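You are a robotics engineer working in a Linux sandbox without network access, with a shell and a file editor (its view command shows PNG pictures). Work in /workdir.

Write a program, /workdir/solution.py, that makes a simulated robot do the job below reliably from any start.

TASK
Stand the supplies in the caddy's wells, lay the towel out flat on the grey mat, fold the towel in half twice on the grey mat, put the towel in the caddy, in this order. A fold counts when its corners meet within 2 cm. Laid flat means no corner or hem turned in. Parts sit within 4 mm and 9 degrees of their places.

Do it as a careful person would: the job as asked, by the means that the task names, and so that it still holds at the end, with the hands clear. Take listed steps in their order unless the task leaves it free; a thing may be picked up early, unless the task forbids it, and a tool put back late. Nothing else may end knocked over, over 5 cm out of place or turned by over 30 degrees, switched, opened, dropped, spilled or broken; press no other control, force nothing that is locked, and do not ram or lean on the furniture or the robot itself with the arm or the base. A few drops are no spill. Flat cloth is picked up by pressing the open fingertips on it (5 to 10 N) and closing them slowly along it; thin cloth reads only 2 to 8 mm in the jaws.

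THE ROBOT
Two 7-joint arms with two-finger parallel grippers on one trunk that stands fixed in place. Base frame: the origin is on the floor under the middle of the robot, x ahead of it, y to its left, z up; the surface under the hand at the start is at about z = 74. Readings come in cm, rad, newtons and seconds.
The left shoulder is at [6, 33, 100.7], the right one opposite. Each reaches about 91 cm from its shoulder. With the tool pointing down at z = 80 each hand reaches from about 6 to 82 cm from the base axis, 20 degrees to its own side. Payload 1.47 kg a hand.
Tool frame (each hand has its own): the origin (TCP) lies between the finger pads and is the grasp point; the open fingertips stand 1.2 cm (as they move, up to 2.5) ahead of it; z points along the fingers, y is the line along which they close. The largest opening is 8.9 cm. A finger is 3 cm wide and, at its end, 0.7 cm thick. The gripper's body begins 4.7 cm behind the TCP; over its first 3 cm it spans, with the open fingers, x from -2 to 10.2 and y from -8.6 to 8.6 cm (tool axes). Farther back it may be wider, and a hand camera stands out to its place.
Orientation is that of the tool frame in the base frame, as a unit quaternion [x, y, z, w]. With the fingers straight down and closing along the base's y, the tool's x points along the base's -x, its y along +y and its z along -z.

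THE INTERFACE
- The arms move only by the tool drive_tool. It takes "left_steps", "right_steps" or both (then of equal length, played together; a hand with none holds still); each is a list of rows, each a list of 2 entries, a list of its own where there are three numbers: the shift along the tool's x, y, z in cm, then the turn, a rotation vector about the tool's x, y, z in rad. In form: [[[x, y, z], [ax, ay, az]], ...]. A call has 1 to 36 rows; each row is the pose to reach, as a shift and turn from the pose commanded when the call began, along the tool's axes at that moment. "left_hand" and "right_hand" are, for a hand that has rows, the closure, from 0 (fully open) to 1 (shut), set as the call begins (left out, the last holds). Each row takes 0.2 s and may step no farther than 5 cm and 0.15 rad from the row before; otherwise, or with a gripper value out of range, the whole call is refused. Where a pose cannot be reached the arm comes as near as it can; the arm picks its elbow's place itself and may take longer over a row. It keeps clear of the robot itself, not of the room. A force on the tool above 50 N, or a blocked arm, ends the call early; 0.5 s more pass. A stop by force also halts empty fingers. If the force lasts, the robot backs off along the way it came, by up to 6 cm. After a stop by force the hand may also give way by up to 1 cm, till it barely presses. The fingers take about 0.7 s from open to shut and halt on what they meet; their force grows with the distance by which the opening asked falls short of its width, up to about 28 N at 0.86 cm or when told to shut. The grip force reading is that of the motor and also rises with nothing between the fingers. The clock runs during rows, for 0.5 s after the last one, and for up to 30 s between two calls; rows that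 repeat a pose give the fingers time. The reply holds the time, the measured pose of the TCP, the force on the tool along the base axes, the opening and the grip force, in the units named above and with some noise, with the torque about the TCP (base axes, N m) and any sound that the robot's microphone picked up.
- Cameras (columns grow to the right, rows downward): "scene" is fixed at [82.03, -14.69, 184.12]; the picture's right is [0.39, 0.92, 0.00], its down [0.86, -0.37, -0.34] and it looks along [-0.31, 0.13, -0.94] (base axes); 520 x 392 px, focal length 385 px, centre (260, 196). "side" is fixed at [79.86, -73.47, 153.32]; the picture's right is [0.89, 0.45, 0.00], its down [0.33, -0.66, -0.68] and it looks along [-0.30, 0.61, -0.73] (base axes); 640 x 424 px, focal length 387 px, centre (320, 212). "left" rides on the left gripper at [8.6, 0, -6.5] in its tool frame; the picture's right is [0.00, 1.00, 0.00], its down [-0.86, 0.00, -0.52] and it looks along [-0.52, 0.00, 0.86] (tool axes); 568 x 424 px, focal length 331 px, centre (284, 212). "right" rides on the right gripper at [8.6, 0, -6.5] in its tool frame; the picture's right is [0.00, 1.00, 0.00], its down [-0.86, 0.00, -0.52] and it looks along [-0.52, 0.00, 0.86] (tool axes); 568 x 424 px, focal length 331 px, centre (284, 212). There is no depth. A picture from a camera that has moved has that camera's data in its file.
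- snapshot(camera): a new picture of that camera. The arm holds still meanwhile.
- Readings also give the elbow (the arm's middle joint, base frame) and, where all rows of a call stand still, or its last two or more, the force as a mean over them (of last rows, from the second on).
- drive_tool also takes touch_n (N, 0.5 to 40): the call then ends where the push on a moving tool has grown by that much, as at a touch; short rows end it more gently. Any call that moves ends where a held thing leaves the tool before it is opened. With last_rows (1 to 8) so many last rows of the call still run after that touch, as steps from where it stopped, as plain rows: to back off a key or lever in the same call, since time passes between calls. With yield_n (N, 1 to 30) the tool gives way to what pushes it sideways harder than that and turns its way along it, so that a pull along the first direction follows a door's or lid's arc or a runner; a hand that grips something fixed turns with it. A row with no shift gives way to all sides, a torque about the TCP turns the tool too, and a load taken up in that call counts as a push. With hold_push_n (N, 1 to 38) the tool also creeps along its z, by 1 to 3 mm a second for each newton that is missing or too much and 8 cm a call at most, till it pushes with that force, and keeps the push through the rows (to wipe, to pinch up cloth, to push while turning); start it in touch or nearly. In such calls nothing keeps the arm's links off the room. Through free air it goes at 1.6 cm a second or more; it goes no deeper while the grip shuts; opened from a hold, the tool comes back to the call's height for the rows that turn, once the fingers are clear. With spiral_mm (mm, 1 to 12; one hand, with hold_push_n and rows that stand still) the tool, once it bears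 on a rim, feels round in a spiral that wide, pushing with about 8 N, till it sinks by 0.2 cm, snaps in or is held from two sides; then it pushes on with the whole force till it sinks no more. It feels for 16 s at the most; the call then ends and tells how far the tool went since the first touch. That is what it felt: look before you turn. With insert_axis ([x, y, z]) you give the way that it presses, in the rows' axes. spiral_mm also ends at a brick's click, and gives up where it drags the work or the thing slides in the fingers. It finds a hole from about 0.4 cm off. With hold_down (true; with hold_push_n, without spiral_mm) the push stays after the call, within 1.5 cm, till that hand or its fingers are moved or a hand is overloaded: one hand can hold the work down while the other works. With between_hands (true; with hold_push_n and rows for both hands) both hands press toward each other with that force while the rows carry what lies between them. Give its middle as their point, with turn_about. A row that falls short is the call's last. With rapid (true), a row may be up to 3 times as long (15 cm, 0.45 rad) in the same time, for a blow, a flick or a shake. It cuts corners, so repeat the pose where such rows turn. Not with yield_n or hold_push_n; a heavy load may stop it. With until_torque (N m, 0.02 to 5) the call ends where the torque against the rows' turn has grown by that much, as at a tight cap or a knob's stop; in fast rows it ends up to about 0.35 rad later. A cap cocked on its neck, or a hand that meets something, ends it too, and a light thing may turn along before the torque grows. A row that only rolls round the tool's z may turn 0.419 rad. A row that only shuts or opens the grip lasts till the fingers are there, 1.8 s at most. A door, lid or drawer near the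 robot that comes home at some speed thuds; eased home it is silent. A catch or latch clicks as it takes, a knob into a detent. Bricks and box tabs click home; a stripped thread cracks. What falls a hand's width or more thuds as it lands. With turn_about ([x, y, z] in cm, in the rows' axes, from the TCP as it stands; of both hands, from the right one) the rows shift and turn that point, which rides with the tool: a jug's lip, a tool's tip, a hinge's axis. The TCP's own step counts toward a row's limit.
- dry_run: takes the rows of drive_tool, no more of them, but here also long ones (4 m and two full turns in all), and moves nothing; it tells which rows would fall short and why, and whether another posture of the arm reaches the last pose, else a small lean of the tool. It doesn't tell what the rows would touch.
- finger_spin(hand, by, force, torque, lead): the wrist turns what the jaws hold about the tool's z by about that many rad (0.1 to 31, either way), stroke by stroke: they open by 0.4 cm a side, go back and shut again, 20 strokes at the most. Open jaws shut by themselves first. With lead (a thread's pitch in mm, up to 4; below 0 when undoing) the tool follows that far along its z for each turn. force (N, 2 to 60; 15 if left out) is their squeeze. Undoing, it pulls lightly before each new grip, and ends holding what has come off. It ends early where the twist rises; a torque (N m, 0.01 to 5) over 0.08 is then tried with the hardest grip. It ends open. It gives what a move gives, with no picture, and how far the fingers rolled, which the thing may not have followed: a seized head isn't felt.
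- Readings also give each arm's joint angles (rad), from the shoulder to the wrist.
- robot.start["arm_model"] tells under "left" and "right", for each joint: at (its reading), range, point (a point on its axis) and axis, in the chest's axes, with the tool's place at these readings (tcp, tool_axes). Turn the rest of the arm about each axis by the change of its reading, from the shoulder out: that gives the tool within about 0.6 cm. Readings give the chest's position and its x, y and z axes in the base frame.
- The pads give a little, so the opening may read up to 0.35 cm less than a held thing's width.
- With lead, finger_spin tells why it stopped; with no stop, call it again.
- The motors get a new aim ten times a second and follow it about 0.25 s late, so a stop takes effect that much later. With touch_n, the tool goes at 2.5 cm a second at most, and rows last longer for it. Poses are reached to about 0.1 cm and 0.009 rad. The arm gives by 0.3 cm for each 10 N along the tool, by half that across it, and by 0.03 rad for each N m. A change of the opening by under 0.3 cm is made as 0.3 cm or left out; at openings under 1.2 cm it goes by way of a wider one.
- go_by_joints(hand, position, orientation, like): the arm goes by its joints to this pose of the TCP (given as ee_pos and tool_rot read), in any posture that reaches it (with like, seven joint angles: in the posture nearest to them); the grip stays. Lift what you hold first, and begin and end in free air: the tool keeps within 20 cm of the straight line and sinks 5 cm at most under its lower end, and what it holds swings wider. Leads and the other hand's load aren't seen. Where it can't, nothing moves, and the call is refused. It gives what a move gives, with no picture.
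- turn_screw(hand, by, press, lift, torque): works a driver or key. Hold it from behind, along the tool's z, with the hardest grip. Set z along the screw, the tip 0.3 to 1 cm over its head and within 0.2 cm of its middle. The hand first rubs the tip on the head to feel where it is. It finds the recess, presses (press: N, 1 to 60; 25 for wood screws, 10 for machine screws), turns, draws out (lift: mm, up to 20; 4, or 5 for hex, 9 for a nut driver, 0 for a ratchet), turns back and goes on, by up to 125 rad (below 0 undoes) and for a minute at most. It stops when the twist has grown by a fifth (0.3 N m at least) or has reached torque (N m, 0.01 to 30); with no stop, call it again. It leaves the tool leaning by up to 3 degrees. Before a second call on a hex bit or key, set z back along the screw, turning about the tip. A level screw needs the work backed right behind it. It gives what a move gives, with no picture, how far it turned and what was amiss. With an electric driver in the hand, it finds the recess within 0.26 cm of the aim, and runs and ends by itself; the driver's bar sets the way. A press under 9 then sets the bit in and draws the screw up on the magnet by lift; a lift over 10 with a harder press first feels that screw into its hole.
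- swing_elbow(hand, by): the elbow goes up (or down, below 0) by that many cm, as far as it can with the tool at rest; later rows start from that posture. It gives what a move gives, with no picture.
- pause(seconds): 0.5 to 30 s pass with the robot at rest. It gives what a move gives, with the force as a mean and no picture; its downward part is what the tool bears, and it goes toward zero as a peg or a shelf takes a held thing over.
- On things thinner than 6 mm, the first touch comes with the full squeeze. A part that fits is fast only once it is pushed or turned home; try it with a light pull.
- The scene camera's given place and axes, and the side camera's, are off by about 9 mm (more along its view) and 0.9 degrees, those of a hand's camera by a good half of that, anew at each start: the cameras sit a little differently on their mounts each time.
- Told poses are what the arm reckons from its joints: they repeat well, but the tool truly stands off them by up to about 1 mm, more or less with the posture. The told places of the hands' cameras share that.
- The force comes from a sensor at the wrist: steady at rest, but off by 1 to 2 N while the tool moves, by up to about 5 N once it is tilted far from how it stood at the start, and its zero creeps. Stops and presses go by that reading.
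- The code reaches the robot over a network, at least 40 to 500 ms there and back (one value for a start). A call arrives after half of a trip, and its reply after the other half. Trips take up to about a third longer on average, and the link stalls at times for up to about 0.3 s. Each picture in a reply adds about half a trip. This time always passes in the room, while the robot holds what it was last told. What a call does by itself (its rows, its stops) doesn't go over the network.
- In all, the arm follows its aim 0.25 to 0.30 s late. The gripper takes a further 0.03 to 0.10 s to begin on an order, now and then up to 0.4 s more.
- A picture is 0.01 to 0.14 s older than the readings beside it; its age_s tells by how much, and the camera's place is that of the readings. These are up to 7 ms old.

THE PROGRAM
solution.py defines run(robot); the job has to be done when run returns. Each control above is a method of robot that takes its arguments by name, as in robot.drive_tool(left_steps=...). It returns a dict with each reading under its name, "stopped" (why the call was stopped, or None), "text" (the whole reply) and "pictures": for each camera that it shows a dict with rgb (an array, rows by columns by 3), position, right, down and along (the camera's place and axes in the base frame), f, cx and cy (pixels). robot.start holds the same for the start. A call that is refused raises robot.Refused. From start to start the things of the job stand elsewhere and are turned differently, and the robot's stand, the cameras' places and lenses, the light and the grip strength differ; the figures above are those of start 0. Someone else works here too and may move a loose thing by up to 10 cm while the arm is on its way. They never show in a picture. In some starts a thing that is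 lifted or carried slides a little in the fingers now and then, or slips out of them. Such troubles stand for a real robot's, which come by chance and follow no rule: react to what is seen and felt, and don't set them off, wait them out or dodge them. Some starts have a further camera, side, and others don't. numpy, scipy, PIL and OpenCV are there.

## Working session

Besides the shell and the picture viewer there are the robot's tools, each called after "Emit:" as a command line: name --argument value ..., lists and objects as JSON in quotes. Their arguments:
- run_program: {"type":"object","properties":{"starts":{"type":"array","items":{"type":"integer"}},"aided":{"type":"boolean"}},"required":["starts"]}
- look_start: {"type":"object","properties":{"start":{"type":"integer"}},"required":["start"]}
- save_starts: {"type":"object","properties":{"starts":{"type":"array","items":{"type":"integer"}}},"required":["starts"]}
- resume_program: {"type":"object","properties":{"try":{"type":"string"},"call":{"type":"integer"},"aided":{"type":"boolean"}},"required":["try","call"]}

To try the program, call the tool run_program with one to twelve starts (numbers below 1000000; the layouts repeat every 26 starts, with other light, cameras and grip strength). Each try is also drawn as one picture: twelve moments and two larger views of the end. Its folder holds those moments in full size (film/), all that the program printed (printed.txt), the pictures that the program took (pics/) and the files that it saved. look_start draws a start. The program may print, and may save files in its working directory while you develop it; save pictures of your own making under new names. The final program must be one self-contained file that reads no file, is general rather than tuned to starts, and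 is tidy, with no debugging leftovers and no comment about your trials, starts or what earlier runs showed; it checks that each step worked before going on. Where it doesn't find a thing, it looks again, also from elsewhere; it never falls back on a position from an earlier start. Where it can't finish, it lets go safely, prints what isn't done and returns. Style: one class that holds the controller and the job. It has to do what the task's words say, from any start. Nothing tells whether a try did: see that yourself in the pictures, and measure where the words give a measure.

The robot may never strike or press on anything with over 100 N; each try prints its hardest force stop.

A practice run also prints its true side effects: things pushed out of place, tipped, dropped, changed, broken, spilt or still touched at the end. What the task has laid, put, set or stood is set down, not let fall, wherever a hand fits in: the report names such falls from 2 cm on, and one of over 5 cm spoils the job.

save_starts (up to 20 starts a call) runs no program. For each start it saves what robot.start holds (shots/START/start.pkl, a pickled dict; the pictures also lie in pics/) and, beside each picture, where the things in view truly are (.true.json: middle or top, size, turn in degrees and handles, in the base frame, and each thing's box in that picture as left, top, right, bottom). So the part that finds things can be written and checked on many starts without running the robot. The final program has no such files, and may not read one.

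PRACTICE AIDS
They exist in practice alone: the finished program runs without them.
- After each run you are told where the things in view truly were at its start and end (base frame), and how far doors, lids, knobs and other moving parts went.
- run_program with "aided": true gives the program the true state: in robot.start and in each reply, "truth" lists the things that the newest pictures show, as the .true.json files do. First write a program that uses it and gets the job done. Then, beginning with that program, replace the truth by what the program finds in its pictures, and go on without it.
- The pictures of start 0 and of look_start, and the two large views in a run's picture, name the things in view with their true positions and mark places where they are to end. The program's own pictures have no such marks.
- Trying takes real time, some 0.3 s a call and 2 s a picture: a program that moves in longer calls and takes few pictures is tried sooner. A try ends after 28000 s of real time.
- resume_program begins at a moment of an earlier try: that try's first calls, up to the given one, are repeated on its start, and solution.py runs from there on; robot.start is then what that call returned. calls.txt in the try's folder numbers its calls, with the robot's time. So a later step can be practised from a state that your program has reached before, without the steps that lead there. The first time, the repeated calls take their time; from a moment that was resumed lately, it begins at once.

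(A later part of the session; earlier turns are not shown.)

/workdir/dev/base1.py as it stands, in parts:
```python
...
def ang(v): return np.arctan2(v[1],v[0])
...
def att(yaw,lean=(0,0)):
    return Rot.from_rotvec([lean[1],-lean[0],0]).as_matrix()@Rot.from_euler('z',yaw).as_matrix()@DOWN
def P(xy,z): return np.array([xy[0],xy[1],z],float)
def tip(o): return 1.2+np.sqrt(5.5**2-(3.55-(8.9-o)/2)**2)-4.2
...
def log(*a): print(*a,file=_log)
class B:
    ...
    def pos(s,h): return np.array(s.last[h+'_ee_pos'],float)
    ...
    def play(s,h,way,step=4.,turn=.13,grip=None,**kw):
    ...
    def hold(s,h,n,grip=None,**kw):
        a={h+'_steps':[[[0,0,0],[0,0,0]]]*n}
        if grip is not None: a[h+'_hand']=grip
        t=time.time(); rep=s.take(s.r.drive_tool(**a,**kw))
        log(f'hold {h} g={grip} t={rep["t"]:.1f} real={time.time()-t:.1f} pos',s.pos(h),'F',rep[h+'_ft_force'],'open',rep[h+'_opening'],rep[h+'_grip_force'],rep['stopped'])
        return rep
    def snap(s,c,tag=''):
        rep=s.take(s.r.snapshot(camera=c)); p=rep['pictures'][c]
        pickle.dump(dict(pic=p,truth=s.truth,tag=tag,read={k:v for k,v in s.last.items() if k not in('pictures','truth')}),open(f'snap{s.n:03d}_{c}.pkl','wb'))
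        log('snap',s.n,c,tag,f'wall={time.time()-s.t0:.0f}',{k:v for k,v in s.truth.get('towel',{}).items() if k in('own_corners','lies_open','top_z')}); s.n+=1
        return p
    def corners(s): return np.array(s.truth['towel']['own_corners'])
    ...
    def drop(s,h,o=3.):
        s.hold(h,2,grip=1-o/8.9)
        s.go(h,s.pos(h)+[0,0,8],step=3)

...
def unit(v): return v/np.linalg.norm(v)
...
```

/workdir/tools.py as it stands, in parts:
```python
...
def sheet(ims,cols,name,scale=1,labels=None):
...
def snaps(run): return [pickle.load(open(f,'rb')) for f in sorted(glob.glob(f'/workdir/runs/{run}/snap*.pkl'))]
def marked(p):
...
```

Emit:
run_program --starts '[0,3,4,9,12,14,20,22]' --aided true

```text
start 0: the program ran to its end; ended at 157 s after 70 calls; force stops 0; side effects: none; picture: runs/006_start0/film.png
truly, at the start (base frame, cm): receiver battery middle [64.0, 25.1, 76.8], turned 75.0 degrees; shaft oiler middle [28.4, 35.4, 78.1], turned 17.0 degrees; spares case middle [64.1, 32.2, 76.3], turned 20.0 degrees; grease pot middle [38.4, 31.7, 76.3], turned -125.0 degrees; cell tester middle [39.4, 38.0, 77.2], turned 135.0 degrees; towel middle [72.2, 8.9, 76.3], its own corners [[72.8, 16.6, 74.3], [65.0, 8.6, 74.4], [67.0, -4.0, 74.5], [77.6, 17.6, 76.1]], 23% lying open; grey mat top [49.0, -24.2, 74.0], turned 90.0 degrees; caddy top [39.5, 10.4, 74.4], turned 90.0 degrees; pond caddy middle [39.5, 13.8, 75.5], turned -90.0 degrees; knurled nut middle [33.5, 51.0, 74.9], turned -90.0 degrees; scrap tray middle [50.5, 51.0, 75.5], turned -90.0 degrees; chipped propeller middle [33.5, 58.0, 75.3], turned -90.0 degrees
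truly, at the end (base frame, cm): receiver battery middle [68.0, 28.6, 76.8], turned 54.0 degrees; shaft oiler middle [28.4, 35.4, 78.1], turned 17.0 degrees; spares case middle [64.1, 32.2, 76.3], turned 20.0 degrees; grease pot middle [40.9, 35.9, 76.3], turned -59.0 degrees; cell tester middle [40.4, 42.9, 74.6], turned 163.0 degrees; towel middle [50.0, -23.1, 74.3], its own corners [[65.3, -5.6, 76.1], [34.8, -4.3, 75.3], [33.3, -40.6, 74.4], [64.0, -43.8, 75.3]], 97% lying open; grey mat top [49.0, -24.2, 74.0], turned 90.0 degrees; caddy top [63.3, 9.0, 74.4], turned 54.0 degrees; knurled nut middle [33.5, 51.0, 74.9], turned -90.0 degrees; scrap tray middle [50.5, 51.0, 75.5], turned -90.0 degrees; teal t-shirt middle [47.6, -58.3, 76.6], its own corners (two of the hem, then the upper outer ends) [[42.4, -68.5, 74.2], [40.8, -51.2, 74.7], [46.5, -54.2, 74.1], [47.2, -62.8, 74.1]], the middle of its top edge [48.9, -51.3, 75.1], 22% lying open; pond caddy middle [65.3, 11.7, 75.5], turned -126.0 degrees; chipped propeller middle [33.5, 58.0, 75.3], turned -90.0 degrees
None 10 {'name': 'towel', 'centre': [50.0, -23.1, 74.3], 'corners': [[33.3, -40.6, 74.4], [64.0, -43.8, 75.3], [65.3, -5.6, 76.1], [34.8, -4.3, 75.3]], 'top_z': 76.1, 'own_corners': [[65.3, -5.6, 76.1], [34.8, -4.3, 75.3], [33.3, -40.6, 74.4], [64.0, -43.8, 75.3]], 'lies_open': 0.97}

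start 3: the program ran to its end; ended at 152 s after 70 calls; force stops 0; side effects: none; picture: runs/006_start3/film.png
truly, at the start (base frame, cm): receiver battery middle [68.0, 26.0, 76.8], turned 37.0 degrees; shaft oiler middle [28.8, 32.8, 78.1], turned -5.0 degrees; spares case middle [60.2, 26.7, 76.3], turned 13.0 degrees; grease pot middle [34.9, 33.8, 76.3], turned 33.0 degrees; cell tester middle [55.5, 31.6, 77.2], turned -177.0 degrees; towel middle [73.0, 11.2, 76.3], its own corners [[76.7, 17.7, 74.3], [66.3, 13.9, 74.4], [63.4, 1.2, 74.5], [81.3, 17.3, 76.4]], 23% lying open; grey mat top [49.0, -24.2, 74.0], turned 90.0 degrees; caddy top [39.5, 10.4, 74.4], turned 90.0 degrees; pond caddy middle [39.5, 13.8, 75.5], turned -90.0 degrees; knurled nut middle [33.5, 51.0, 74.9], turned -90.0 degrees; scrap tray middle [50.5, 51.0, 75.5], turned -90.0 degrees
truly, at the end (base frame, cm): receiver battery middle [68.0, 26.0, 76.8], turned 37.0 degrees; shaft oiler middle [28.8, 32.8, 78.1], turned -5.0 degrees; spares case middle [60.2, 26.7, 76.3], turned 13.0 degrees; grease pot middle [34.9, 33.8, 76.3], turned 33.0 degrees; cell tester middle [55.5, 31.6, 77.2], turned -177.0 degrees; towel middle [49.3, -26.2, 74.3], its own corners [[66.0, -8.3, 74.3], [35.1, -5.5, 74.9], [32.5, -43.7, 74.3], [63.4, -47.3, 74.7]], 98% lying open; grey mat top [49.0, -24.2, 74.0], turned 90.0 degrees; caddy top [39.5, 10.4, 74.4], turned 90.0 degrees; pond caddy middle [39.5, 13.8, 75.5], turned -90.0 degrees; knurled nut middle [33.5, 51.0, 74.9], turned -90.0 degrees; scrap tray middle [50.5, 51.0, 75.5], turned -90.0 degrees; teal t-shirt middle [47.7, -58.2, 76.6], its own corners (two of the hem, then the upper outer ends) [[42.5,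 -68.5, 74.2], [40.8, -51.2, 74.7], [46.5, -54.1, 74.1], [47.2, -62.8, 74.1]], the middle of its top edge [49.1, -51.2, 75.1], 22% lying open
None 10 {'name': 'towel', 'centre': [49.3, -26.2, 74.3], 'corners': [[32.5, -43.7, 74.3], [63.4, -47.3, 74.7], [66.0, -8.3, 74.3], [35.1, -5.5, 74.9]], 'top_z': 75.0, 'own_corners': [[66.0, -8.3, 74.3], [35.1, -5.5, 74.9], [32.5, -43.7, 74.3], [63.4, -47.3, 74.7]], 'lies_open': 0.98}

start 4: the program ran to its end; ended at 141 s after 70 calls; force stops 0; side effects: none; picture: runs/006_start4/film.png
truly, at the start (base frame, cm): receiver battery middle [51.9, 15.3, 76.8], turned 88.0 degrees; shaft oiler middle [34.5, 15.3, 78.1], turned -85.0 degrees; spares case middle [60.3, 6.3, 76.3], turned 66.0 degrees; grease pot middle [45.4, 13.5, 76.3], turned -109.0 degrees; cell tester middle [67.3, 11.6, 77.2], turned -161.0 degrees; towel middle [65.1, -12.9, 76.4], its own corners [[68.7, -5.7, 74.3], [58.6, -10.6, 74.4], [56.5, -23.7, 74.4], [71.7, -6.3, 76.7]], 22% lying open; grey mat top [49.0, -44.2, 74.0], turned 90.0 degrees; caddy top [39.5, -9.6, 74.4], turned 90.0 degrees; propeller nozzle middle [36.5, 64.0, 75.8], turned -90.0 degrees; spinner nut middle [33.5, 51.0, 75.2], turned -90.0 degrees; knurled nut middle [33.5, 45.0, 74.9], turned -90.0 degrees; chipped propeller middle [33.5, 38.0, 75.3], turned -90.0 degrees; pond caddy middle [39.5, -6.2, 75.5], turned -90.0 degrees; knurled nut middle [33.5, 31.0, 74.9], turned -90.0 degrees; scrap tray middle [50.5, 31.0, 75.5], turned -90.0 degrees; leaflet middle [75.4, 48.0, 87.3], turned -90.0 degrees
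truly, at the end (base frame, cm): receiver battery middle [51.9, 15.3, 76.8], turned 88.0 degrees; shaft oiler middle [34.5, 15.3, 78.1], turned -85.0 degrees; spares case middle [60.3, 6.3, 76.3], turned 66.0 degrees; grease pot middle [45.4, 13.5, 76.3], turned -109.0 degrees; cell tester middle [67.3, 11.6, 77.2], turned -161.0 degrees; towel middle [47.0, -42.9, 74.5], its own corners [[60.8, -23.8, 74.3], [37.3, -23.5, 74.6], [31.9, -60.8, 74.3], [61.5, -61.9, 75.8]], 81% lying open; grey mat top [49.0, -44.2, 74.0], turned 90.0 degrees; caddy top [39.5, -9.6, 74.4], turned 90.0 degrees; propeller nozzle middle [36.5, 64.0, 75.8], turned -90.0 degrees; spinner nut middle [33.5, 51.0, 75.2], turned -90.0 degrees; knurled nut middle [33.5, 45.0, 74.9], turned -90.0 degrees; chipped propeller middle [33.5, 38.0, 75.3], turned -90.0 degrees; knurled nut middle [33.5, 31.0, 74.9], turned -90.0 degrees; scrap tray middle [50.5, 31.0, 75.5], turned -90.0 degrees; leaflet middle [75.4, 48.0, 87.3], turned -90.0 degrees
None 10 {'name': 'towel', 'centre': [47.0, -42.9, 74.5], 'corners': [[31.9, -60.8, 74.3], [61.5, -61.9, 75.8], [60.8, -23.8, 74.3], [37.3, -23.5, 74.6]], 'top_z': 76.6, 'own_corners': [[60.8, -23.8, 74.3], [37.3, -23.5, 74.6], [31.9, -60.8, 74.3], [61.5, -61.9, 75.8]], 'lies_open': 0.81}

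start 9: the program ran to its end; ended at 152 s after 70 calls; force stops 0; side effects: none; picture: runs/006_start9/film.png
truly, at the start (base frame, cm): receiver battery middle [52.9, 34.2, 76.8], turned 76.0 degrees; shaft oiler middle [32.2, 34.0, 78.1], turned -173.0 degrees; spares case middle [65.9, 34.5, 76.3], turned 146.0 degrees; grease pot middle [43.2, 35.3, 76.3], turned -96.0 degrees; cell tester middle [65.8, 25.4, 77.2], turned -43.0 degrees; towel middle [63.2, 8.2, 76.3], its own corners [[65.1, 15.5, 74.3], [56.0, 9.0, 74.4], [57.0, -4.5, 74.4], [69.4, 16.1, 76.4]], 23% lying open; grey mat top [49.0, -24.2, 74.0], turned 90.0 degrees; caddy top [39.5, 10.4, 74.4], turned 90.0 degrees; pond caddy middle [39.5, 13.8, 75.5], turned -90.0 degrees; knurled nut middle [33.5, 51.0, 74.9], turned -90.0 degrees; scrap tray middle [50.5, 51.0, 75.5], turned -90.0 degrees
truly, at the end (base frame, cm): receiver battery middle [52.9, 34.2, 76.8], turned 76.0 degrees; shaft oiler middle [32.2, 34.0, 78.1], turned -173.0 degrees; spares case middle [65.9, 34.5, 76.3], turned 146.0 degrees; grease pot middle [43.2, 35.3, 76.3], turned -96.0 degrees; cell tester middle [65.8, 25.4, 77.2], turned -43.0 degrees; towel middle [45.2, -21.8, 74.6], its own corners [[55.6, -0.7, 74.3], [37.6, -4.5, 74.3], [32.2, -41.2, 74.3], [61.9, -38.5, 75.7]], 76% lying open; grey mat top [49.0, -24.2, 74.0], turned 90.0 degrees; caddy top [39.5, 10.4, 74.4], turned 90.0 degrees; pond caddy middle [39.5, 13.8, 75.5], turned -90.0 degrees; knurled nut middle [33.5, 51.0, 74.9], turned -90.0 degrees; scrap tray middle [50.5, 51.0, 75.5], turned -90.0 degrees; teal t-shirt middle [47.6, -58.2, 76.6], its own corners (two of the hem, then the upper outer ends) [[42.5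, -68.5, 74.2], [40.8, -51.2, 74.7], [46.5, -54.1, 74.1], [47.2, -62.8, 74.1]], the middle of its top edge [48.9, -51.3, 75.1], 22% lying open
None 10 {'name': 'towel', 'centre': [45.2, -21.8, 74.6], 'corners': [[35.2, -3.7, 74.3], [32.2, -41.2, 74.3], [61.9, -38.5, 75.7], [55.6, -0.7, 74.3]], 'top_z': 76.9, 'own_corners': [[55.6, -0.7, 74.3], [37.6, -4.5, 74.3], [32.2, -41.2, 74.3], [61.9, -38.5, 75.7]], 'lies_open': 0.76}

start 12: the program ran to its end; ended at 144 s after 70 calls; force stops 0; side effects: none; picture: runs/006_start12/film.png
truly, at the start (base frame, cm): receiver battery middle [54.7, 12.4, 76.8], turned -6.0 degrees; shaft oiler middle [36.2, 14.7, 78.1], turned 37.0 degrees; spares case middle [72.3, 15.0, 76.3], turned 146.0 degrees; grease pot middle [63.5, 8.3, 76.3], turned -80.0 degrees; cell tester middle [43.0, 14.6, 77.2], turned 0.0 degrees; towel middle [67.4, -13.1, 76.3], its own corners [[68.9, -5.1, 74.6], [60.6, -12.6, 74.4], [61.5, -25.7, 74.4], [73.1, -4.9, 76.4]], 24% lying open; grey mat top [49.0, -44.2, 74.0], turned 90.0 degrees; caddy top [39.5, -9.6, 74.4], turned 90.0 degrees; scrap tray middle [50.5, 31.0, 75.5], turned -90.0 degrees; knurled nut middle [33.5, 31.0, 74.9], turned -90.0 degrees; chipped propeller middle [33.5, 38.0, 75.3], turned -90.0 degrees; pond caddy middle [39.5, -6.2, 75.5], turned -90.0 degrees; knurled nut middle [33.5, 45.0, 74.9], turned -90.0 degrees; spinner nut middle [33.5, 51.0, 75.2], turned -90.0 degrees
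truly, at the end (base frame, cm): receiver battery middle [54.7, 12.4, 76.8], turned -6.0 degrees; shaft oiler middle [36.2, 14.7, 78.1], turned 37.0 degrees; spares case middle [72.3, 15.0, 76.3], turned 146.0 degrees; grease pot middle [63.5, 8.3, 76.3], turned -80.0 degrees; cell tester middle [43.0, 14.6, 77.2], turned 0.0 degrees; towel middle [45.9, -42.0, 74.6], its own corners [[62.5, -24.6, 74.3], [41.7, -23.7, 74.4], [33.1, -60.9, 74.3], [56.4, -61.4, 74.3]], 70% lying open; grey mat top [49.0, -44.2, 74.0], turned 90.0 degrees; caddy top [39.5, -9.6, 74.4], turned 90.0 degrees; scrap tray middle [50.5, 31.0, 75.5], turned -90.0 degrees; knurled nut middle [33.5, 31.0, 74.9], turned -90.0 degrees; chipped propeller middle [33.5, 38.0, 75.3], turned -90.0 degrees; pond caddy middle [39.5, -6.2, 75.5], turned -90.0 degrees; knurled nut middle [33.5, 45.0, 74.9], turned -90.0 degrees; spinner nut middle [33.5, 51.0, 75.2], turned -90.0 degrees
None 10 {'name': 'towel', 'centre': [45.9, -42.0, 74.6], 'corners': [[33.1, -60.9, 74.3], [56.4, -61.4, 74.3], [62.5, -24.6, 74.3], [42.7, -22.9, 74.7]], 'top_z': 76.4, 'own_corners': [[62.5, -24.6, 74.3], [41.7, -23.7, 74.4], [33.1, -60.9, 74.3], [56.4, -61.4, 74.3]], 'lies_open': 0.7}

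start 14: the program ran to its end; ended at 171 s after 70 calls; force stops 5, the hardest at 50 N; side effects: none; picture: runs/006_start14/film.png
truly, at the start (base frame, cm): receiver battery middle [39.9, 29.8, 76.8], turned 80.0 degrees; shaft oiler middle [34.3, 27.9, 78.1], turned -37.0 degrees; spares case middle [63.1, 26.0, 76.3], turned 52.0 degrees; grease pot middle [54.1, 27.1, 76.3], turned 168.0 degrees; cell tester middle [73.8, 23.0, 77.2], turned -68.0 degrees; towel middle [66.8, 7.4, 76.4], its own corners [[68.0, 14.7, 74.3], [59.5, 7.6, 74.4], [60.8, -5.1, 74.4], [72.8, 15.9, 76.4]], 23% lying open; grey mat top [54.0, -29.2, 74.0], turned 90.0 degrees; caddy top [44.5, 5.4, 74.4], turned 90.0 degrees; pond caddy middle [44.5, 8.8, 75.5], turned -90.0 degrees; knurled nut middle [38.5, 46.0, 74.9], turned -90.0 degrees; chipped propeller middle [38.5, 53.0, 75.3], turned -90.0 degrees; scrap tray middle [55.5, 46.0, 75.5], turned -90.0 degrees
truly, at the end (base frame, cm): receiver battery middle [39.9, 29.8, 76.8], turned 80.0 degrees; shaft oiler middle [34.3, 27.9, 78.1], turned -37.0 degrees; spares case middle [63.1, 26.0, 76.3], turned 52.0 degrees; grease pot middle [54.1, 27.1, 76.3], turned 168.0 degrees; cell tester middle [73.8, 23.0, 77.2], turned -68.0 degrees; towel middle [57.8, -25.2, 75.0], its own corners [[63.4, -8.5, 74.3], [47.6, -12.3, 75.9], [41.5, -42.1, 74.3], [66.6, -40.8, 74.3]], 56% lying open; grey mat top [54.0, -29.2, 74.0], turned 90.0 degrees; caddy top [46.3, -1.2, 74.4], turned 83.0 degrees; knurled nut middle [38.5, 46.0, 74.9], turned -90.0 degrees; chipped propeller middle [38.5, 53.0, 75.3], turned -90.0 degrees; scrap tray middle [55.5, 46.0, 75.5], turned -90.0 degrees; pond caddy middle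 [46.7, 2.2, 75.5], turned -97.0 degrees
None 10 {'name': 'towel', 'centre': [57.8, -25.2, 75.0], 'corners': [[41.5, -42.1, 74.3], [66.6, -40.8, 74.3], [67.8, -7.7, 74.3], [47.6, -12.3, 75.9]], 'top_z': 78.2, 'own_corners': [[63.4, -8.5, 74.3], [47.6, -12.3, 75.9], [41.5, -42.1, 74.3], [66.6, -40.8, 74.3]], 'lies_open': 0.56}

start 20: the program ran to its end; ended at 135 s after 70 calls; force stops 1, the hardest at 50 N; side effects: none; picture: runs/006_start20/film.png
truly, at the start (base frame, cm): receiver battery middle [62.4, 5.2, 76.8], turned 92.0 degrees; shaft oiler middle [29.1, 2.7, 78.1], turned -62.0 degrees; spares case middle [55.0, 3.0, 76.3], turned -164.0 degrees; grease pot middle [39.8, 5.1, 76.3], turned 91.0 degrees; cell tester middle [46.9, 2.3, 77.2], turned 133.0 degrees; towel middle [68.8, -21.1, 76.4], its own corners [[70.8, -13.6, 74.3], [61.6, -20.3, 74.5], [61.8, -33.4, 74.6], [75.1, -13.4, 76.4]], 22% lying open; grey mat top [49.0, -54.2, 74.0], turned 90.0 degrees; caddy top [39.5, -19.6, 74.4], turned 90.0 degrees; pond caddy middle [39.5, -16.2, 75.5], turned -90.0 degrees; scrap tray middle [50.5, 21.0, 75.5], turned -90.0 degrees; knurled nut middle [33.5, 21.0, 74.9], turned -90.0 degrees; chipped propeller middle [33.5, 28.0, 75.3], turned -90.0 degrees
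truly, at the end (base frame, cm): receiver battery middle [62.4, 5.2, 76.8], turned 92.0 degrees; shaft oiler middle [29.1, 2.7, 78.1], turned -62.0 degrees; spares case middle [55.0, 3.0, 76.3], turned -164.0 degrees; grease pot middle [39.8, 5.1, 76.3], turned 91.0 degrees; cell tester middle [46.9, 2.3, 77.2], turned 133.0 degrees; towel middle [51.0, -52.9, 74.3], its own corners [[68.6, -35.1, 74.3], [37.6, -33.1, 74.5], [33.7, -70.9, 74.3], [64.3, -73.8, 75.6]], 100% lying open; grey mat top [49.0, -54.2, 74.0], turned 90.0 degrees; caddy top [37.3, -20.3, 74.4], turned 83.0 degrees; scrap tray middle [50.5, 21.0, 75.5], turned -90.0 degrees; knurled nut middle [33.5, 21.0, 74.9], turned -90.0 degrees; pond caddy middle [37.7, -16.9, 75.5], turned -97.0 degrees; chipped propeller middle [33.5, 28.0, 75.3], turned -90.0 degrees
None 10 {'name': 'towel', 'centre': [51.0, -52.9, 74.3], 'corners': [[33.7, -70.9, 74.3], [64.3, -73.8, 75.6], [68.6, -35.1, 74.3], [37.6, -33.1, 74.5]], 'top_z': 75.7, 'own_corners': [[68.6, -35.1, 74.3], [37.6, -33.1, 74.5], [33.7, -70.9, 74.3], [64.3, -73.8, 75.6]], 'lies_open': 1.0}

start 22: the program ran to its end; ended at 142 s after 70 calls; force stops 0; side effects: none; picture: runs/006_start22/film.png
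truly, at the start (base frame, cm): receiver battery middle [33.6, 33.2, 76.8], turned 32.0 degrees; shaft oiler middle [69.3, 35.7, 78.1], turned -105.0 degrees; spares case middle [49.3, 33.9, 76.3], turned 65.0 degrees; grease pot middle [58.5, 32.1, 76.3], turned 2.0 degrees; cell tester middle [58.8, 40.4, 77.2], turned -43.0 degrees; towel middle [63.5, 6.7, 76.3], its own corners [[64.8, 13.8, 74.3], [56.3, 6.9, 74.4], [57.4, -6.1, 74.7], [69.3, 15.5, 76.4]], 23% lying open; grey mat top [49.0, -24.2, 74.0], turned 90.0 degrees; caddy top [39.5, 10.4, 74.4], turned 90.0 degrees; scrap tray middle [50.5, 51.0, 75.5], turned -90.0 degrees; pond caddy middle [39.5, 13.8, 75.5], turned -90.0 degrees; knurled nut middle [33.5, 51.0, 74.9], turned -90.0 degrees; chipped propeller middle [33.5, 58.0, 75.3], turned -90.0 degrees
truly, at the end (base frame, cm): receiver battery middle [33.6, 33.2, 76.8], turned 32.0 degrees; shaft oiler middle [69.3, 35.7, 78.1], turned -105.0 degrees; spares case middle [49.3, 33.9, 76.3], turned 65.0 degrees; grease pot middle [58.5, 32.1, 76.3], turned 2.0 degrees; cell tester middle [58.8, 40.4, 77.2], turned -43.0 degrees; towel middle [45.8, -25.7, 75.1], its own corners [[51.6, -3.7, 74.4], [42.9, -10.7, 74.4], [31.4, -44.7, 74.9], [56.8, -39.2, 74.3]], 52% lying open; grey mat top [49.0, -24.2, 74.0], turned 90.0 degrees; caddy top [39.5, 10.4, 74.4], turned 90.0 degrees; scrap tray middle [50.5, 51.0, 75.5], turned -90.0 degrees; pond caddy middle [39.5, 13.8, 75.5], turned -90.0 degrees; knurled nut middle [33.5, 51.0, 74.9], turned -90.0 degrees; chipped propeller middle [33.5, 58.0, 75.3], turned -90.0 degrees; teal t-shirt middle [47.6, -58.3, 76.6], its own corners (two of the hem, then the upper outer ends) [[42.4, -68.5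, 74.2], [40.8, -51.2, 74.7], [46.5, -54.2, 74.1], [47.2, -62.8, 74.1]], the middle of its top edge [48.9, -51.3, 75.1], 22% lying open
None 10 {'name': 'towel', 'centre': [45.8, -25.7, 75.1], 'corners': [[31.4, -44.7, 74.9], [56.8, -39.2, 74.3], [52.5, -4.9, 74.3], [49.9, -4.4, 74.3]], 'top_z': 77.7, 'own_corners': [[51.6, -3.7, 74.4], [42.9, -10.7, 74.4], [31.4, -44.7, 74.9], [56.8, -39.2, 74.3]], 'lies_open': 0.52}
```

```bash
cd /workdir; python3 -c "
from tools import *
ims=[]
for r in sorted(glob.glob('runs/006*')):
    S=[marked(p) for p in snaps(r[5:])]; print(r,len(S)); ims+=S+[S[0]*0]*(10-len(S))
sheet(ims,10,'v/a.png',scale=.36)"
```

```text
runs/006_start0 10
runs/006_start12 10
runs/006_start14 10
runs/006_start20 10
runs/006_start22 10
runs/006_start3 10
runs/006_start4 10
runs/006_start9 10
```

View /workdir/v/a.png

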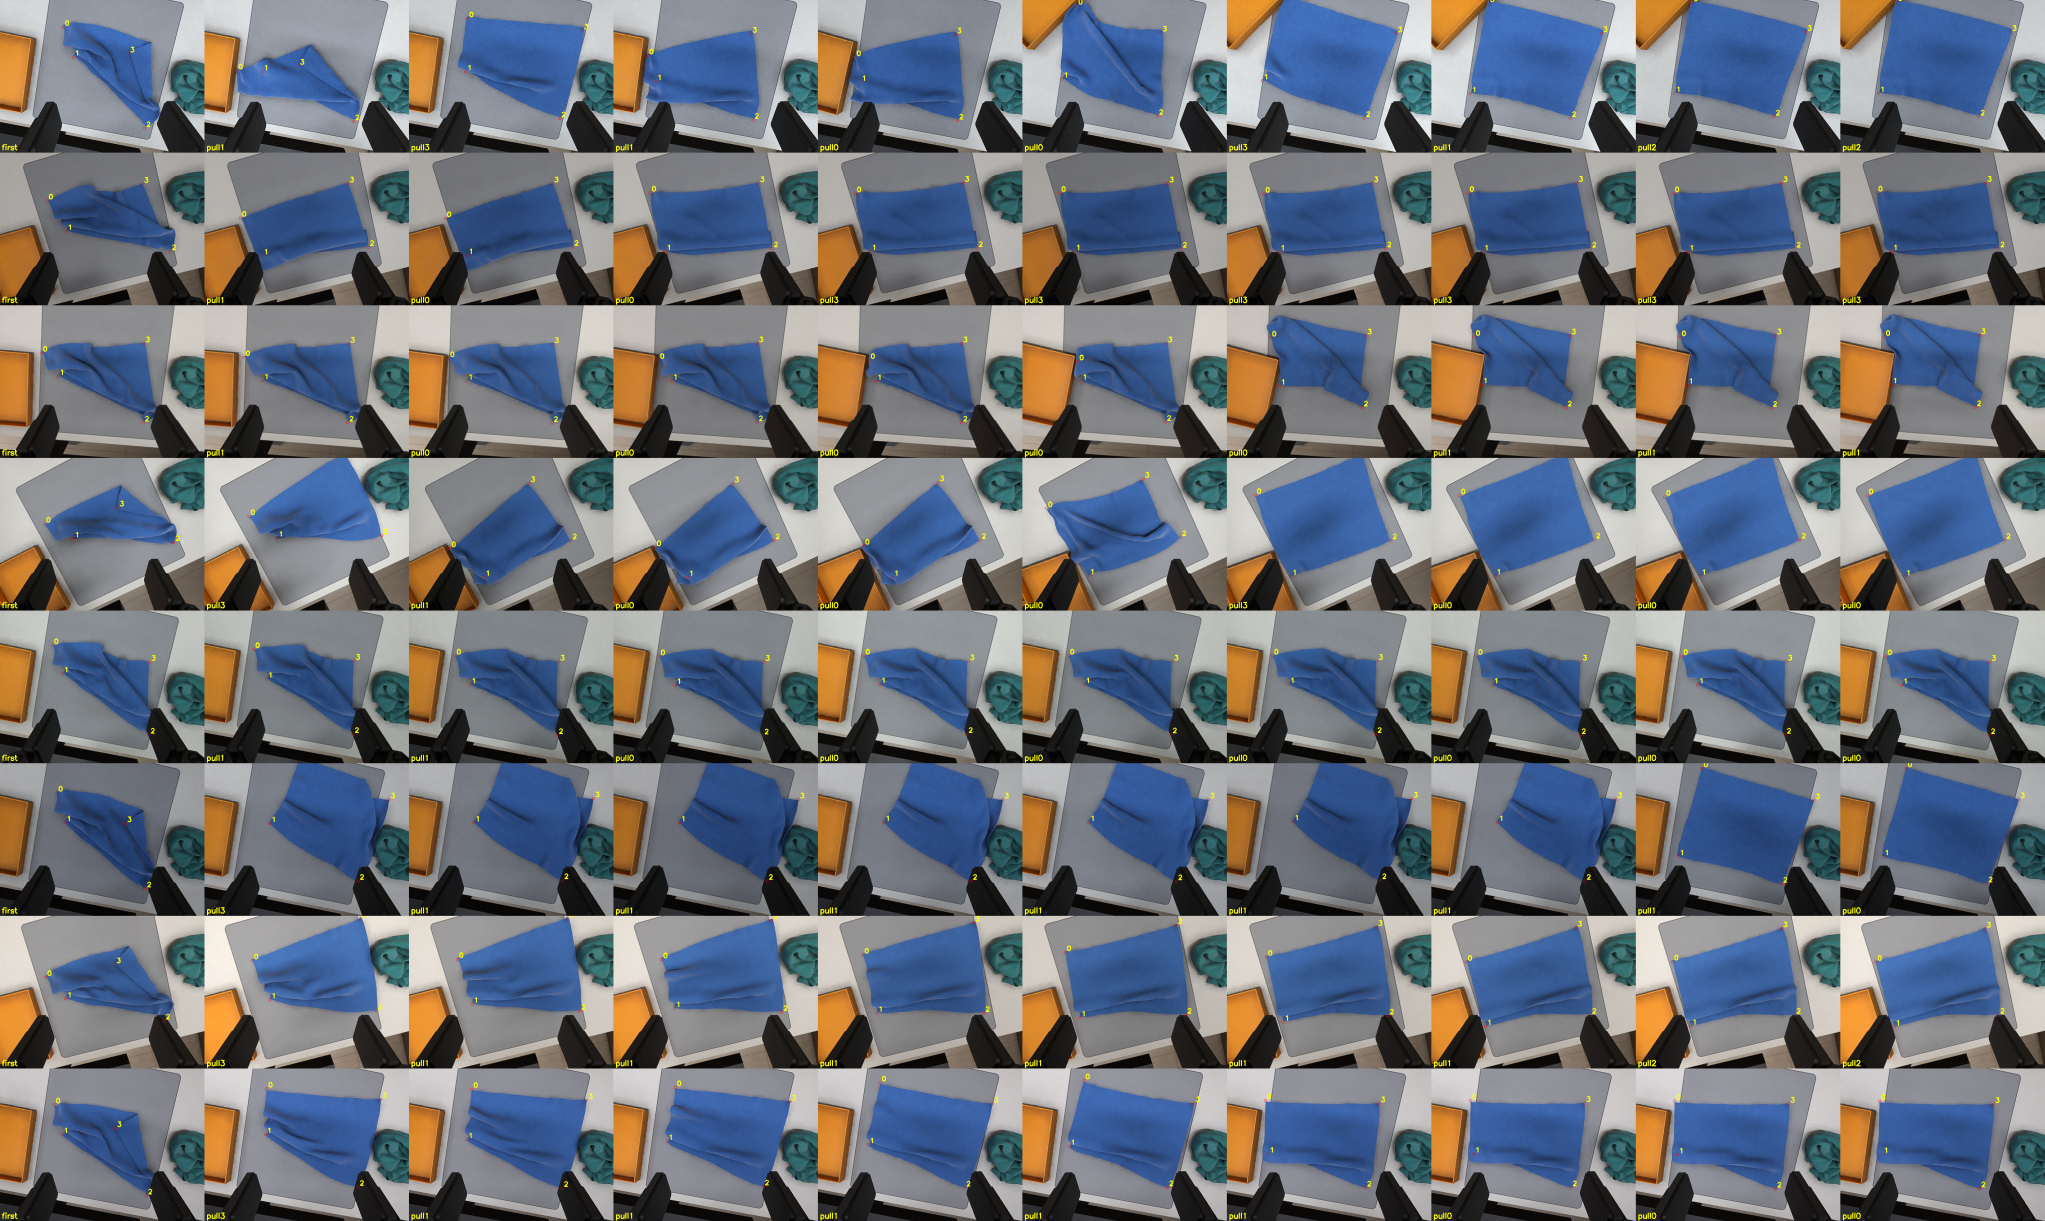

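```bash
cd /workdir; for s in 4 12 22 3; do echo == $s; python3 - <<E
import re
L=open('runs/006_start$s/log.txt').read().split('\n')
for i,l in enumerate(L):
    if l.startswith('hold right g=1'):
        print(l[15:].replace('real=','r').replace('None',''),'| next',re.findall(r'open \S+ \w*',L[i+1]), L[i-2][L[i-2].find('depth'):L[i-2].find('sides')] if L[i-2].startswith('err') else '')
E
done; python3 -c "
from tools import *
S=snaps('006_start12'); A=snaps('006_start22'); B=snaps('006_start4')
sheet([marked(S[1]),marked(S[3]),marked(A[1]),marked(B[1]),marked(B[8]),marked(snaps('006_start20')[9])],3,'v/a.png')"
```

```text
== 4
t=10.0 r12.2 pos [ 57.64 -22.45  77.06] F [1.3, 0.9, 6.8] open 0.35 25.1  | next ['open 0.32 '] 
t=29.4 r21.7 pos [ 53.74 -50.65  77.01] F [0.8, -1.6, 7.4] open 0.51 5.2  | next ['open 0.49 '] depth [-0.3  -0.43 -1.42  4.72] move 3 
t=43.7 r10.1 pos [ 46.53 -30.86  77.32] F [0.8, -0.9, 6.8] open 0.0 18.3  | next ['open 0.0 '] depth [-0.15 -0.34 -0.29  0.63] move 1 
t=57.0 r8.4 pos [ 45.28 -29.71  77.33] F [0.6, -0.5, 6.7] open 0.0 18.2  | next ['open 0.0 '] depth [-0.29 -0.53 -0.44  0.8 ] move 1 
t=70.3 r8.3 pos [ 43.87 -28.38  77.33] F [0.8, -2.5, 7.7] open 0.0 19.9  | next ['open 0.0 '] depth [-0.14 -0.5  -0.44  0.84] move 1 
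t=83.3 r7.7 pos [ 42.59 -27.11  77.29] F [2.1, -1.6, 6.7] open 0.0 18.4  | next ['open 0.0 '] depth [-0.27 -0.51 -0.44  0.69] move 1 
t=97.1 r9.7 pos [ 41.19 -26.16  77.31] F [0.1, -0.6, 6.4] open 0.0 19.9  | next ['open 0.0 '] depth [-0.18 -0.51 -0.32  0.63] move 1 
t=110.7 r6.4 pos [ 39.85 -25.22  77.28] F [2.9, -1.2, 7.1] open 0.0 17.7  | next ['open 0.0 '] depth [-0.22 -0.49 -0.42  0.69] move 1 
t=122.5 r6.2 pos [ 32.71 -60.54  76.76] F [-2.1, 1.5, 7.5] open 0.0 18.2  | next ['open 0.0 '] depth [-0.31 -0.49 -0.39  0.64] move 2 
t=134.3 r5.8 pos [ 32.82 -60.47  76.75] F [-1.9, 1.4, 7.3] open 0.0 20.1  | next ['open 0.0 '] depth [-0.15 -0.37 -0.1   0.64] move 2 
== 12
t=9.6 r11.9 pos [ 62.2  -24.3   77.03] F [-1.8, 1.3, 7.3] open 0.41 28.4  | next ['open 0.41 '] 
t=25.3 r7.9 pos [ 48.48 -31.3   77.41] F [-0.4, 0.5, 7.1] open 0.41 27.6  | next ['open 0.33 '] depth [-0.32 -0.51 -0.46  0.03] move 1 
t=40.9 r7.4 pos [ 53.93 -22.51  76.76] F [-2.6, -0.2, 7.3] open 0.0 22.4  | next ['open 0.0 '] depth [-0.57  1.46 -0.48  0.04] move 0 
t=54.7 r8.8 pos [ 53.88 -22.63  76.8 ] F [-2.5, -0.4, 6.9] open 0.15 27.8  | next ['open 0.0 STOP'] depth [-0.52  1.46 -0.44  0.01] move 0 
t=68.2 r6.1 pos [ 55.79 -60.33  76.75] F [-1.9, 1.1, 7.0] open 0.0 22.8  | next ['open 0.0 '] depth [-0.37 -0.39 -0.51  0.03] move 3 
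t=81.5 r6.5 pos [ 55.84 -60.53  76.71] F [-2.4, 1.0, 8.2] open 0.0 22.4  | next ['open 0.0 '] depth [-0.38 -0.43 -0.54 -0.01] move 3 
t=95.0 r7.2 pos [ 55.68 -60.43  76.76] F [-2.0, 0.5, 7.6] open 0.0 20.5  | next ['open 0.0 '] depth [-0.4  -0.33 -0.46  0.02] move 3 
t=108.5 r6.1 pos [ 55.78 -60.45  76.75] F [-1.8, 0.6, 7.0] open 0.0 22.5  | next ['open 0.0 '] depth [-0.32 -0.34 -0.53 -0.11] move 3 
t=122.2 r5.7 pos [ 55.9  -60.46  76.72] F [-1.7, 0.3, 7.0] open 0.0 22.9  | next ['open 0.0 '] depth [-0.34 -0.33 -0.51 -0.04] move 3 
t=135.9 r7.7 pos [ 55.7  -60.47  76.74] F [-1.3, 0.6, 7.1] open 0.0 22.6  | next ['open 0.0 '] depth [-0.41 -0.35 -0.5  -0.04] move 3 
== 22
t=9.5 r10.3 pos [58.03 -4.63 76.97] F [-1.8, 0.2, 6.7] open 0.36 27.3  | next ['open 0.36 '] 
t=25.0 r7.3 pos [ 48.08 -10.62  77.77] F [2.6, 0.3, 7.1] open 0.0 18.7  | next ['open 0.0 '] depth [-0.38 -0.29 -1.22 -0.36] move 1 
t=38.9 r7.0 pos [ 46.06 -10.93  77.83] F [2.7, -0.5, 7.7] open 0.0 16.8  | next ['open 0.0 '] depth [-0.41 -0.34 -1.05 -0.35] move 1 
t=51.9 r7.4 pos [51.36 -4.74 76.77] F [-1.9, -2.2, 7.9] open 0.0 21.3  | next ['open 0.0 '] depth [-0.36 -0.4  -0.78 -0.36] move 0 
t=64.9 r6.8 pos [51.44 -4.83 76.75] F [-2.6, -1.1, 7.3] open 0.0 22.8  | next ['open 0.0 '] depth [-0.3  -0.26 -1.11 -0.36] move 0 
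t=78.2 r6.0 pos [51.3  -4.68 76.77] F [-1.4, -0.3, 7.0] open 0.0 23.2  | next ['open 0.0 '] depth [-0.26 -0.3  -1.14 -0.43] move 0 
t=93.0 r6.4 pos [51.38 -4.59 76.77] F [-1.7, -0.8, 7.5] open 0.0 20.9  | next ['open 0.0 '] depth [-0.28 -0.29 -1.07 -0.45] move 0 
t=106.4 r5.6 pos [51.42 -4.57 76.78] F [-1.0, -0.2, 6.2] open 0.0 23.3  | next ['open 0.0 '] depth [-0.29 -0.3  -1.21 -0.4 ] move 0 
t=119.6 r7.3 pos [51.26 -4.59 76.77] F [-2.5, -0.9, 7.4] open 0.0 21.1  | next ['open 0.0 '] depth [-0.29 -0.27 -0.91 -0.37] move 0 
t=133.6 r9.6 pos [51.12 -4.59 76.8 ] F [-1.1, -0.7, 6.2] open 0.0 20.0  | next ['open 0.0 '] depth [-0.25 -0.29 -1.32 -0.43] move 0 
== 3
t=9.8 r9.9 pos [64.47  2.27 77.11] F [-1.9, -0.7, 6.9] open 0.39 23.0  | next ['open 0.39 '] 
t=26.2 r9.1 pos [ 53.17 -32.54  77.08] F [1.1, -1.3, 7.0] open 1.08 23.0  | next ['open 1.11 '] depth [0.11 0.05 0.36 6.27] move 3 
t=41.2 r8.7 pos [ 48.6  -12.12  76.72] F [-2.7, -1.8, 8.4] open 0.0 18.9  | next ['open 0.0 '] depth [-1.84  0.03 -1.04  0.27] move 1 
t=55.0 r7.2 pos [ 48.67 -12.12  76.71] F [-2.8, -1.3, 8.4] open 0.0 16.6  | next ['open 0.0 '] depth [-2.1  -0.05 -0.94  0.21] move 1 
t=70.2 r6.3 pos [ 48.78 -12.33  76.72] F [-2.8, -0.6, 8.0] open 0.0 19.3  | next ['open 0.0 '] depth [-2.    0.08 -1.02  0.18] move 1 
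t=84.1 r6.7 pos [ 48.88 -12.26  76.72] F [-2.6, -1.3, 7.9] open 0.0 16.8  | next ['open 0.0 '] depth [-1.93 -0.01 -1.07  0.2 ] move 1 
t=99.7 r7.3 pos [ 49.1  -12.54  76.75] F [-1.3, -0.8, 6.8] open 0.0 18.3  | next ['open 0.0 '] depth [-2.1  -0.05 -1.22  0.28] move 1 
t=114.5 r7.8 pos [ 49.1  -12.35  76.73] F [-2.1, -2.0, 7.6] open 0.0 18.4  | next ['open 0.0 '] depth [-2.21  0.   -0.93  0.29] move 1 
t=129.3 r10.2 pos [ 48.93 -12.48  76.79] F [-2.6, -1.2, 7.3] open 0.15 22.8  | next ['open 0.0 STOP'] depth [-1.91  0.03 -1.03  0.29] move 1 
t=144.8 r6.4 pos [65.35 -9.11 76.77] F [-1.8, -0.7, 7.3] open 0.0 19.1  | next ['open 0.0 '] depth [ 0.16 -0.01 -0.17  0.02] move 0 
```

View /workdir/v/a.png

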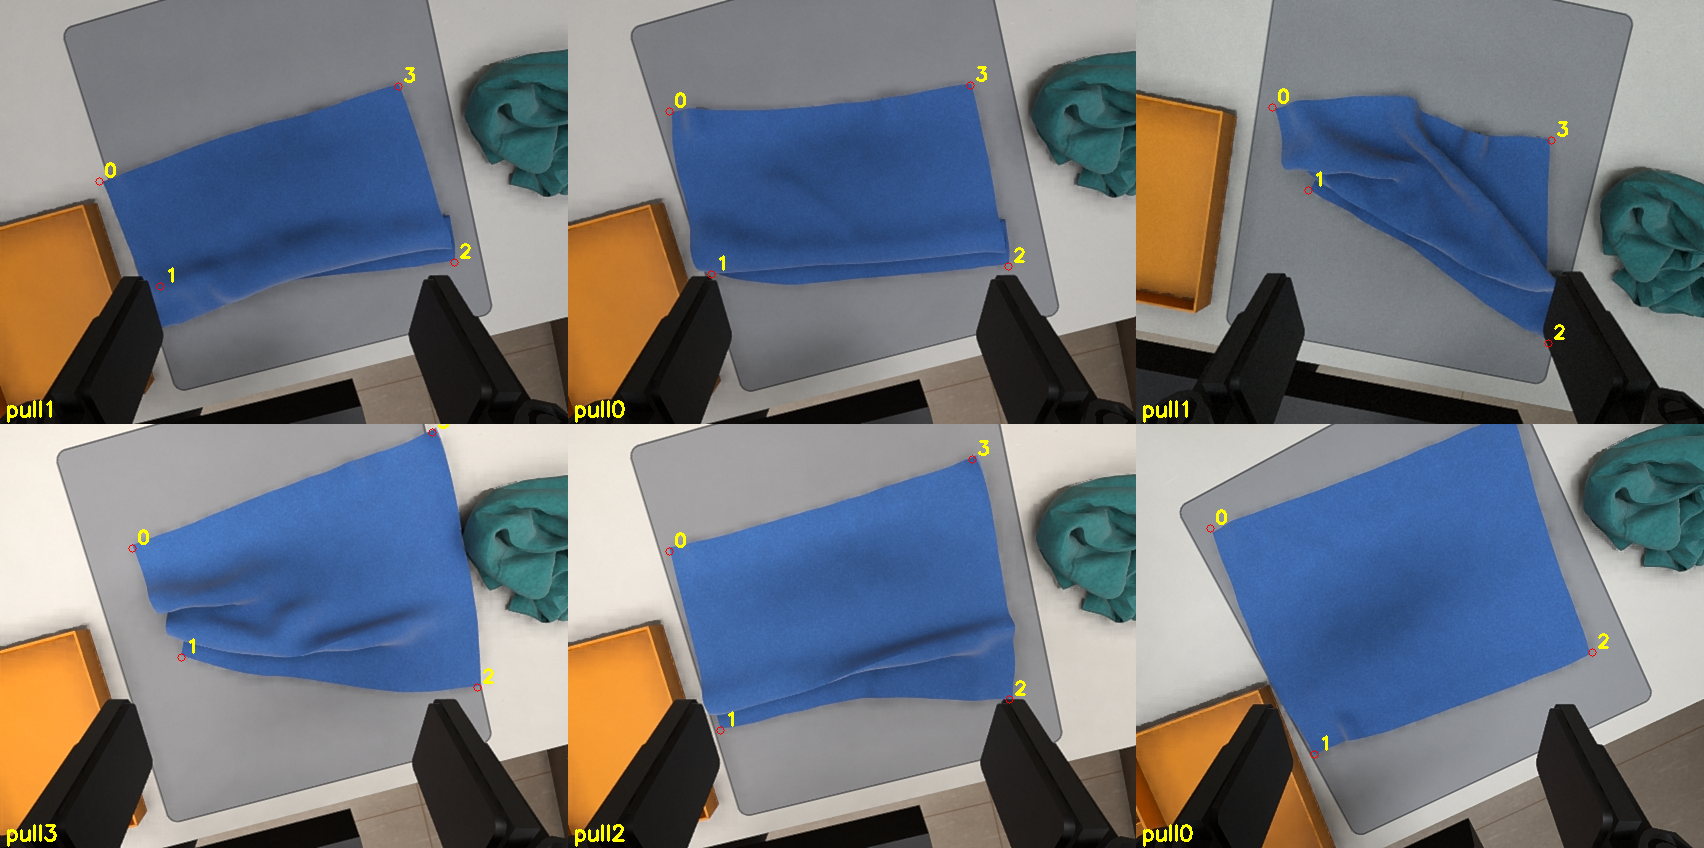

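```bash
cd /workdir; cat dev/base1.py > solution.py; cat >> solution.py <<'E'
def run(robot):
    b=B(robot); h='right'
    b.hold(h,1)
    tests=[(3.0,4,0,0,7),(2.5,3,90,0,7),(1.0,4,0,.17,7),(2.0,2,0,0,7),(3.5,6,0,0,7),(2.0,4,45,0,7),(2.0,4,0,0,7),(2.5,3,0,0,4),(1.5,3,90,0,7),(1.5,6,0,.1,7),(3.0,4,0,0,12),(1.5,1.5,90,0,7)]
    # left camera looks at corner 0 / 1 from the side
    for i,(ins,o,dr,tilt,push) in enumerate(tests):
        c=b.corners()[:,:2]; k=[0,3,2][i%3]
        d=unit(unit(c[(k+1)%4]-c[k])+unit(c[k-1]-c[k])); g=c[k]+d*ins
        yaw=b.yaw(h,g,ang(d)+np.pi/2+np.radians(dr))
        le=d*tilt; ax=att(yaw,le)[:,2]; at=lambda dz: P(g,74+dz)-ax*tip(o)
        b.play(h,[np.r_[at(8),yaw,le],np.r_[at(3),yaw,le],np.r_[at(1.5),yaw,le],np.r_[at(.9),yaw,le]],grip=1-o/8.9,step=4.8,turn=.14)
        b.hold(h,5,grip=1,hold_push_n=push); o1=b.last['right_opening']; z1=b.pos(h)[2]
        b.play(h,[np.r_[at(5)+P(d,0),yaw,le]],step=2); b.snap(h,f'{ins} {o} {dr} {tilt} {push}')
        rel=b.corners()[k]-b.pos(h); o2=b.last['right_opening']
        b.play(h,[np.r_[at(.8),yaw,le]],step=2)
        b.drop(h); b.snap(h,'after')
        print(tests[i],'k',k,'open',o1,o2,'z',z1,'rel',np.array([rel[:2]@d,rel[2]]),'moved',b.corners()[k]-P(c[k],74))
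E
```

```text
(no output)
```

Emit:
resume_program --try "runs/006_start3" --call 70 --aided true

```text
start 3: the program ran to its end; ended at 298 s after 97 calls; force stops 0; side effects: none; picture: runs/007_start3/film.png
truly, at the start (base frame, cm): receiver battery middle [68.0, 26.0, 76.8], turned 37.0 degrees; shaft oiler middle [28.8, 32.8, 78.1], turned -5.0 degrees; spares case middle [60.2, 26.7, 76.3], turned 13.0 degrees; grease pot middle [34.9, 33.8, 76.3], turned 33.0 degrees; cell tester middle [55.5, 31.6, 77.2], turned -177.0 degrees; towel middle [73.0, 11.2, 76.3], its own corners [[76.7, 17.7, 74.3], [66.3, 13.9, 74.4], [63.4, 1.2, 74.5], [81.3, 17.3, 76.4]], 23% lying open; grey mat top [49.0, -24.2, 74.0], turned 90.0 degrees; caddy top [39.5, 10.4, 74.4], turned 90.0 degrees; pond caddy middle [39.5, 13.8, 75.5], turned -90.0 degrees; knurled nut middle [33.5, 51.0, 74.9], turned -90.0 degrees; scrap tray middle [50.5, 51.0, 75.5], turned -90.0 degrees
truly, at the end (base frame, cm): receiver battery middle [68.0, 26.0, 76.8], turned 37.0 degrees; shaft oiler middle [28.8, 32.8, 78.1], turned -5.0 degrees; spares case middle [60.2, 26.7, 76.3], turned 13.0 degrees; grease pot middle [34.9, 33.8, 76.3], turned 33.0 degrees; cell tester middle [55.5, 31.6, 77.2], turned -177.0 degrees; towel middle [49.2, -26.3, 74.3], its own corners [[65.8, -8.9, 74.3], [35.3, -5.4, 74.9], [31.6, -44.6, 74.3], [63.3, -47.3, 74.6]], 100% lying open; grey mat top [49.0, -24.2, 74.0], turned 90.0 degrees; caddy top [39.5, 10.4, 74.4], turned 90.0 degrees; teal t-shirt middle [47.7, -58.2, 76.6], its own corners (two of the hem, then the upper outer ends) [[42.5, -68.5, 74.2], [40.8, -51.2, 74.7], [46.5, -54.1, 74.1], [47.2, -62.8, 74.1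]], the middle of its top edge [49.1, -51.2, 75.1], 22% lying open; pond caddy middle [39.5, 13.8, 75.5], turned -90.0 degrees; knurled nut middle [33.5, 51.0, 74.9], turned -90.0 degrees; folded teal t-shirt middle [45.0, -84.7, 77.1], turned -89.0 degrees; folded teal t-shirt middle [46.0, -84.3, 75.0], turned -91.0 degrees; scrap tray middle [50.5, 51.0, 75.5], turned -90.0 degrees
(3.0, 4, 0, 0, 7) k 0 open 0.0 0.0 z 76.81 rel [-4.01 -6.58] moved [-0.1  0.   0.3]
(2.5, 3, 90, 0, 7) k 3 open 0.12 0.03 z 76.85 rel [-3.86 -6.49] moved [ 0.2 -0.2  0.6]
(1.0, 4, 0, 0.17, 7) k 2 open 0.0 0.0 z 76.74 rel [-1.42 -6.96] moved [-0.9 -0.8  0.3]
(2.0, 2, 0, 0, 7) k 0 open 0.0 0.0 z 76.77 rel [-3.   -6.62] moved [ 0.  -0.1  0.3]
(3.5, 6, 0, 0, 7) k 3 open 0.0 0.0 z 76.78 rel [-4.22 -6.11] moved [-0.2  0.2  0.7]
(2.0, 4, 45, 0, 7) k 2 open 0.0 0.0 z 76.76 rel [-2.96 -6.92] moved [0.  0.  0.3]
(2.0, 4, 0, 0, 7) k 0 open 0.0 0.0 z 76.78 rel [-3.01 -6.47] moved [ 0.  -0.7  0.3]
(2.5, 3, 0, 0, 4) k 3 open 0.0 0.0 z 76.83 rel [-3.51 -6.58] moved [0.  0.  0.7]
(1.5, 3, 90, 0, 7) k 2 open 0.0 0.0 z 76.76 rel [-2.37 -6.92] moved [0.  0.1 0.3]
(1.5, 6, 0, 0.1, 7) k 0 open 0.24 0.24 z 76.72 rel [ 0.21 -2.24] moved [-0.2  0.2  0.3]
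(3.0, 4, 0, 0, 12) k 3 open 0.0 0.0 z 76.75 rel [-4.05 -6.04] moved [0.1 0.1 0.6]
(1.5, 1.5, 90, 0, 7) k 2 open 0.0 0.0 z 76.79 rel [-2.53 -6.98] moved [ 0.  -0.1  0.3]
```

```bash
cd /workdir; ls runs | tail -2; tail -3 runs/006_start3/calls.txt
```

```text
006_start9
007_start3
68 149.7 s drive_tool
69 152.2 s drive_tool
70 152.3 s snapshot
```

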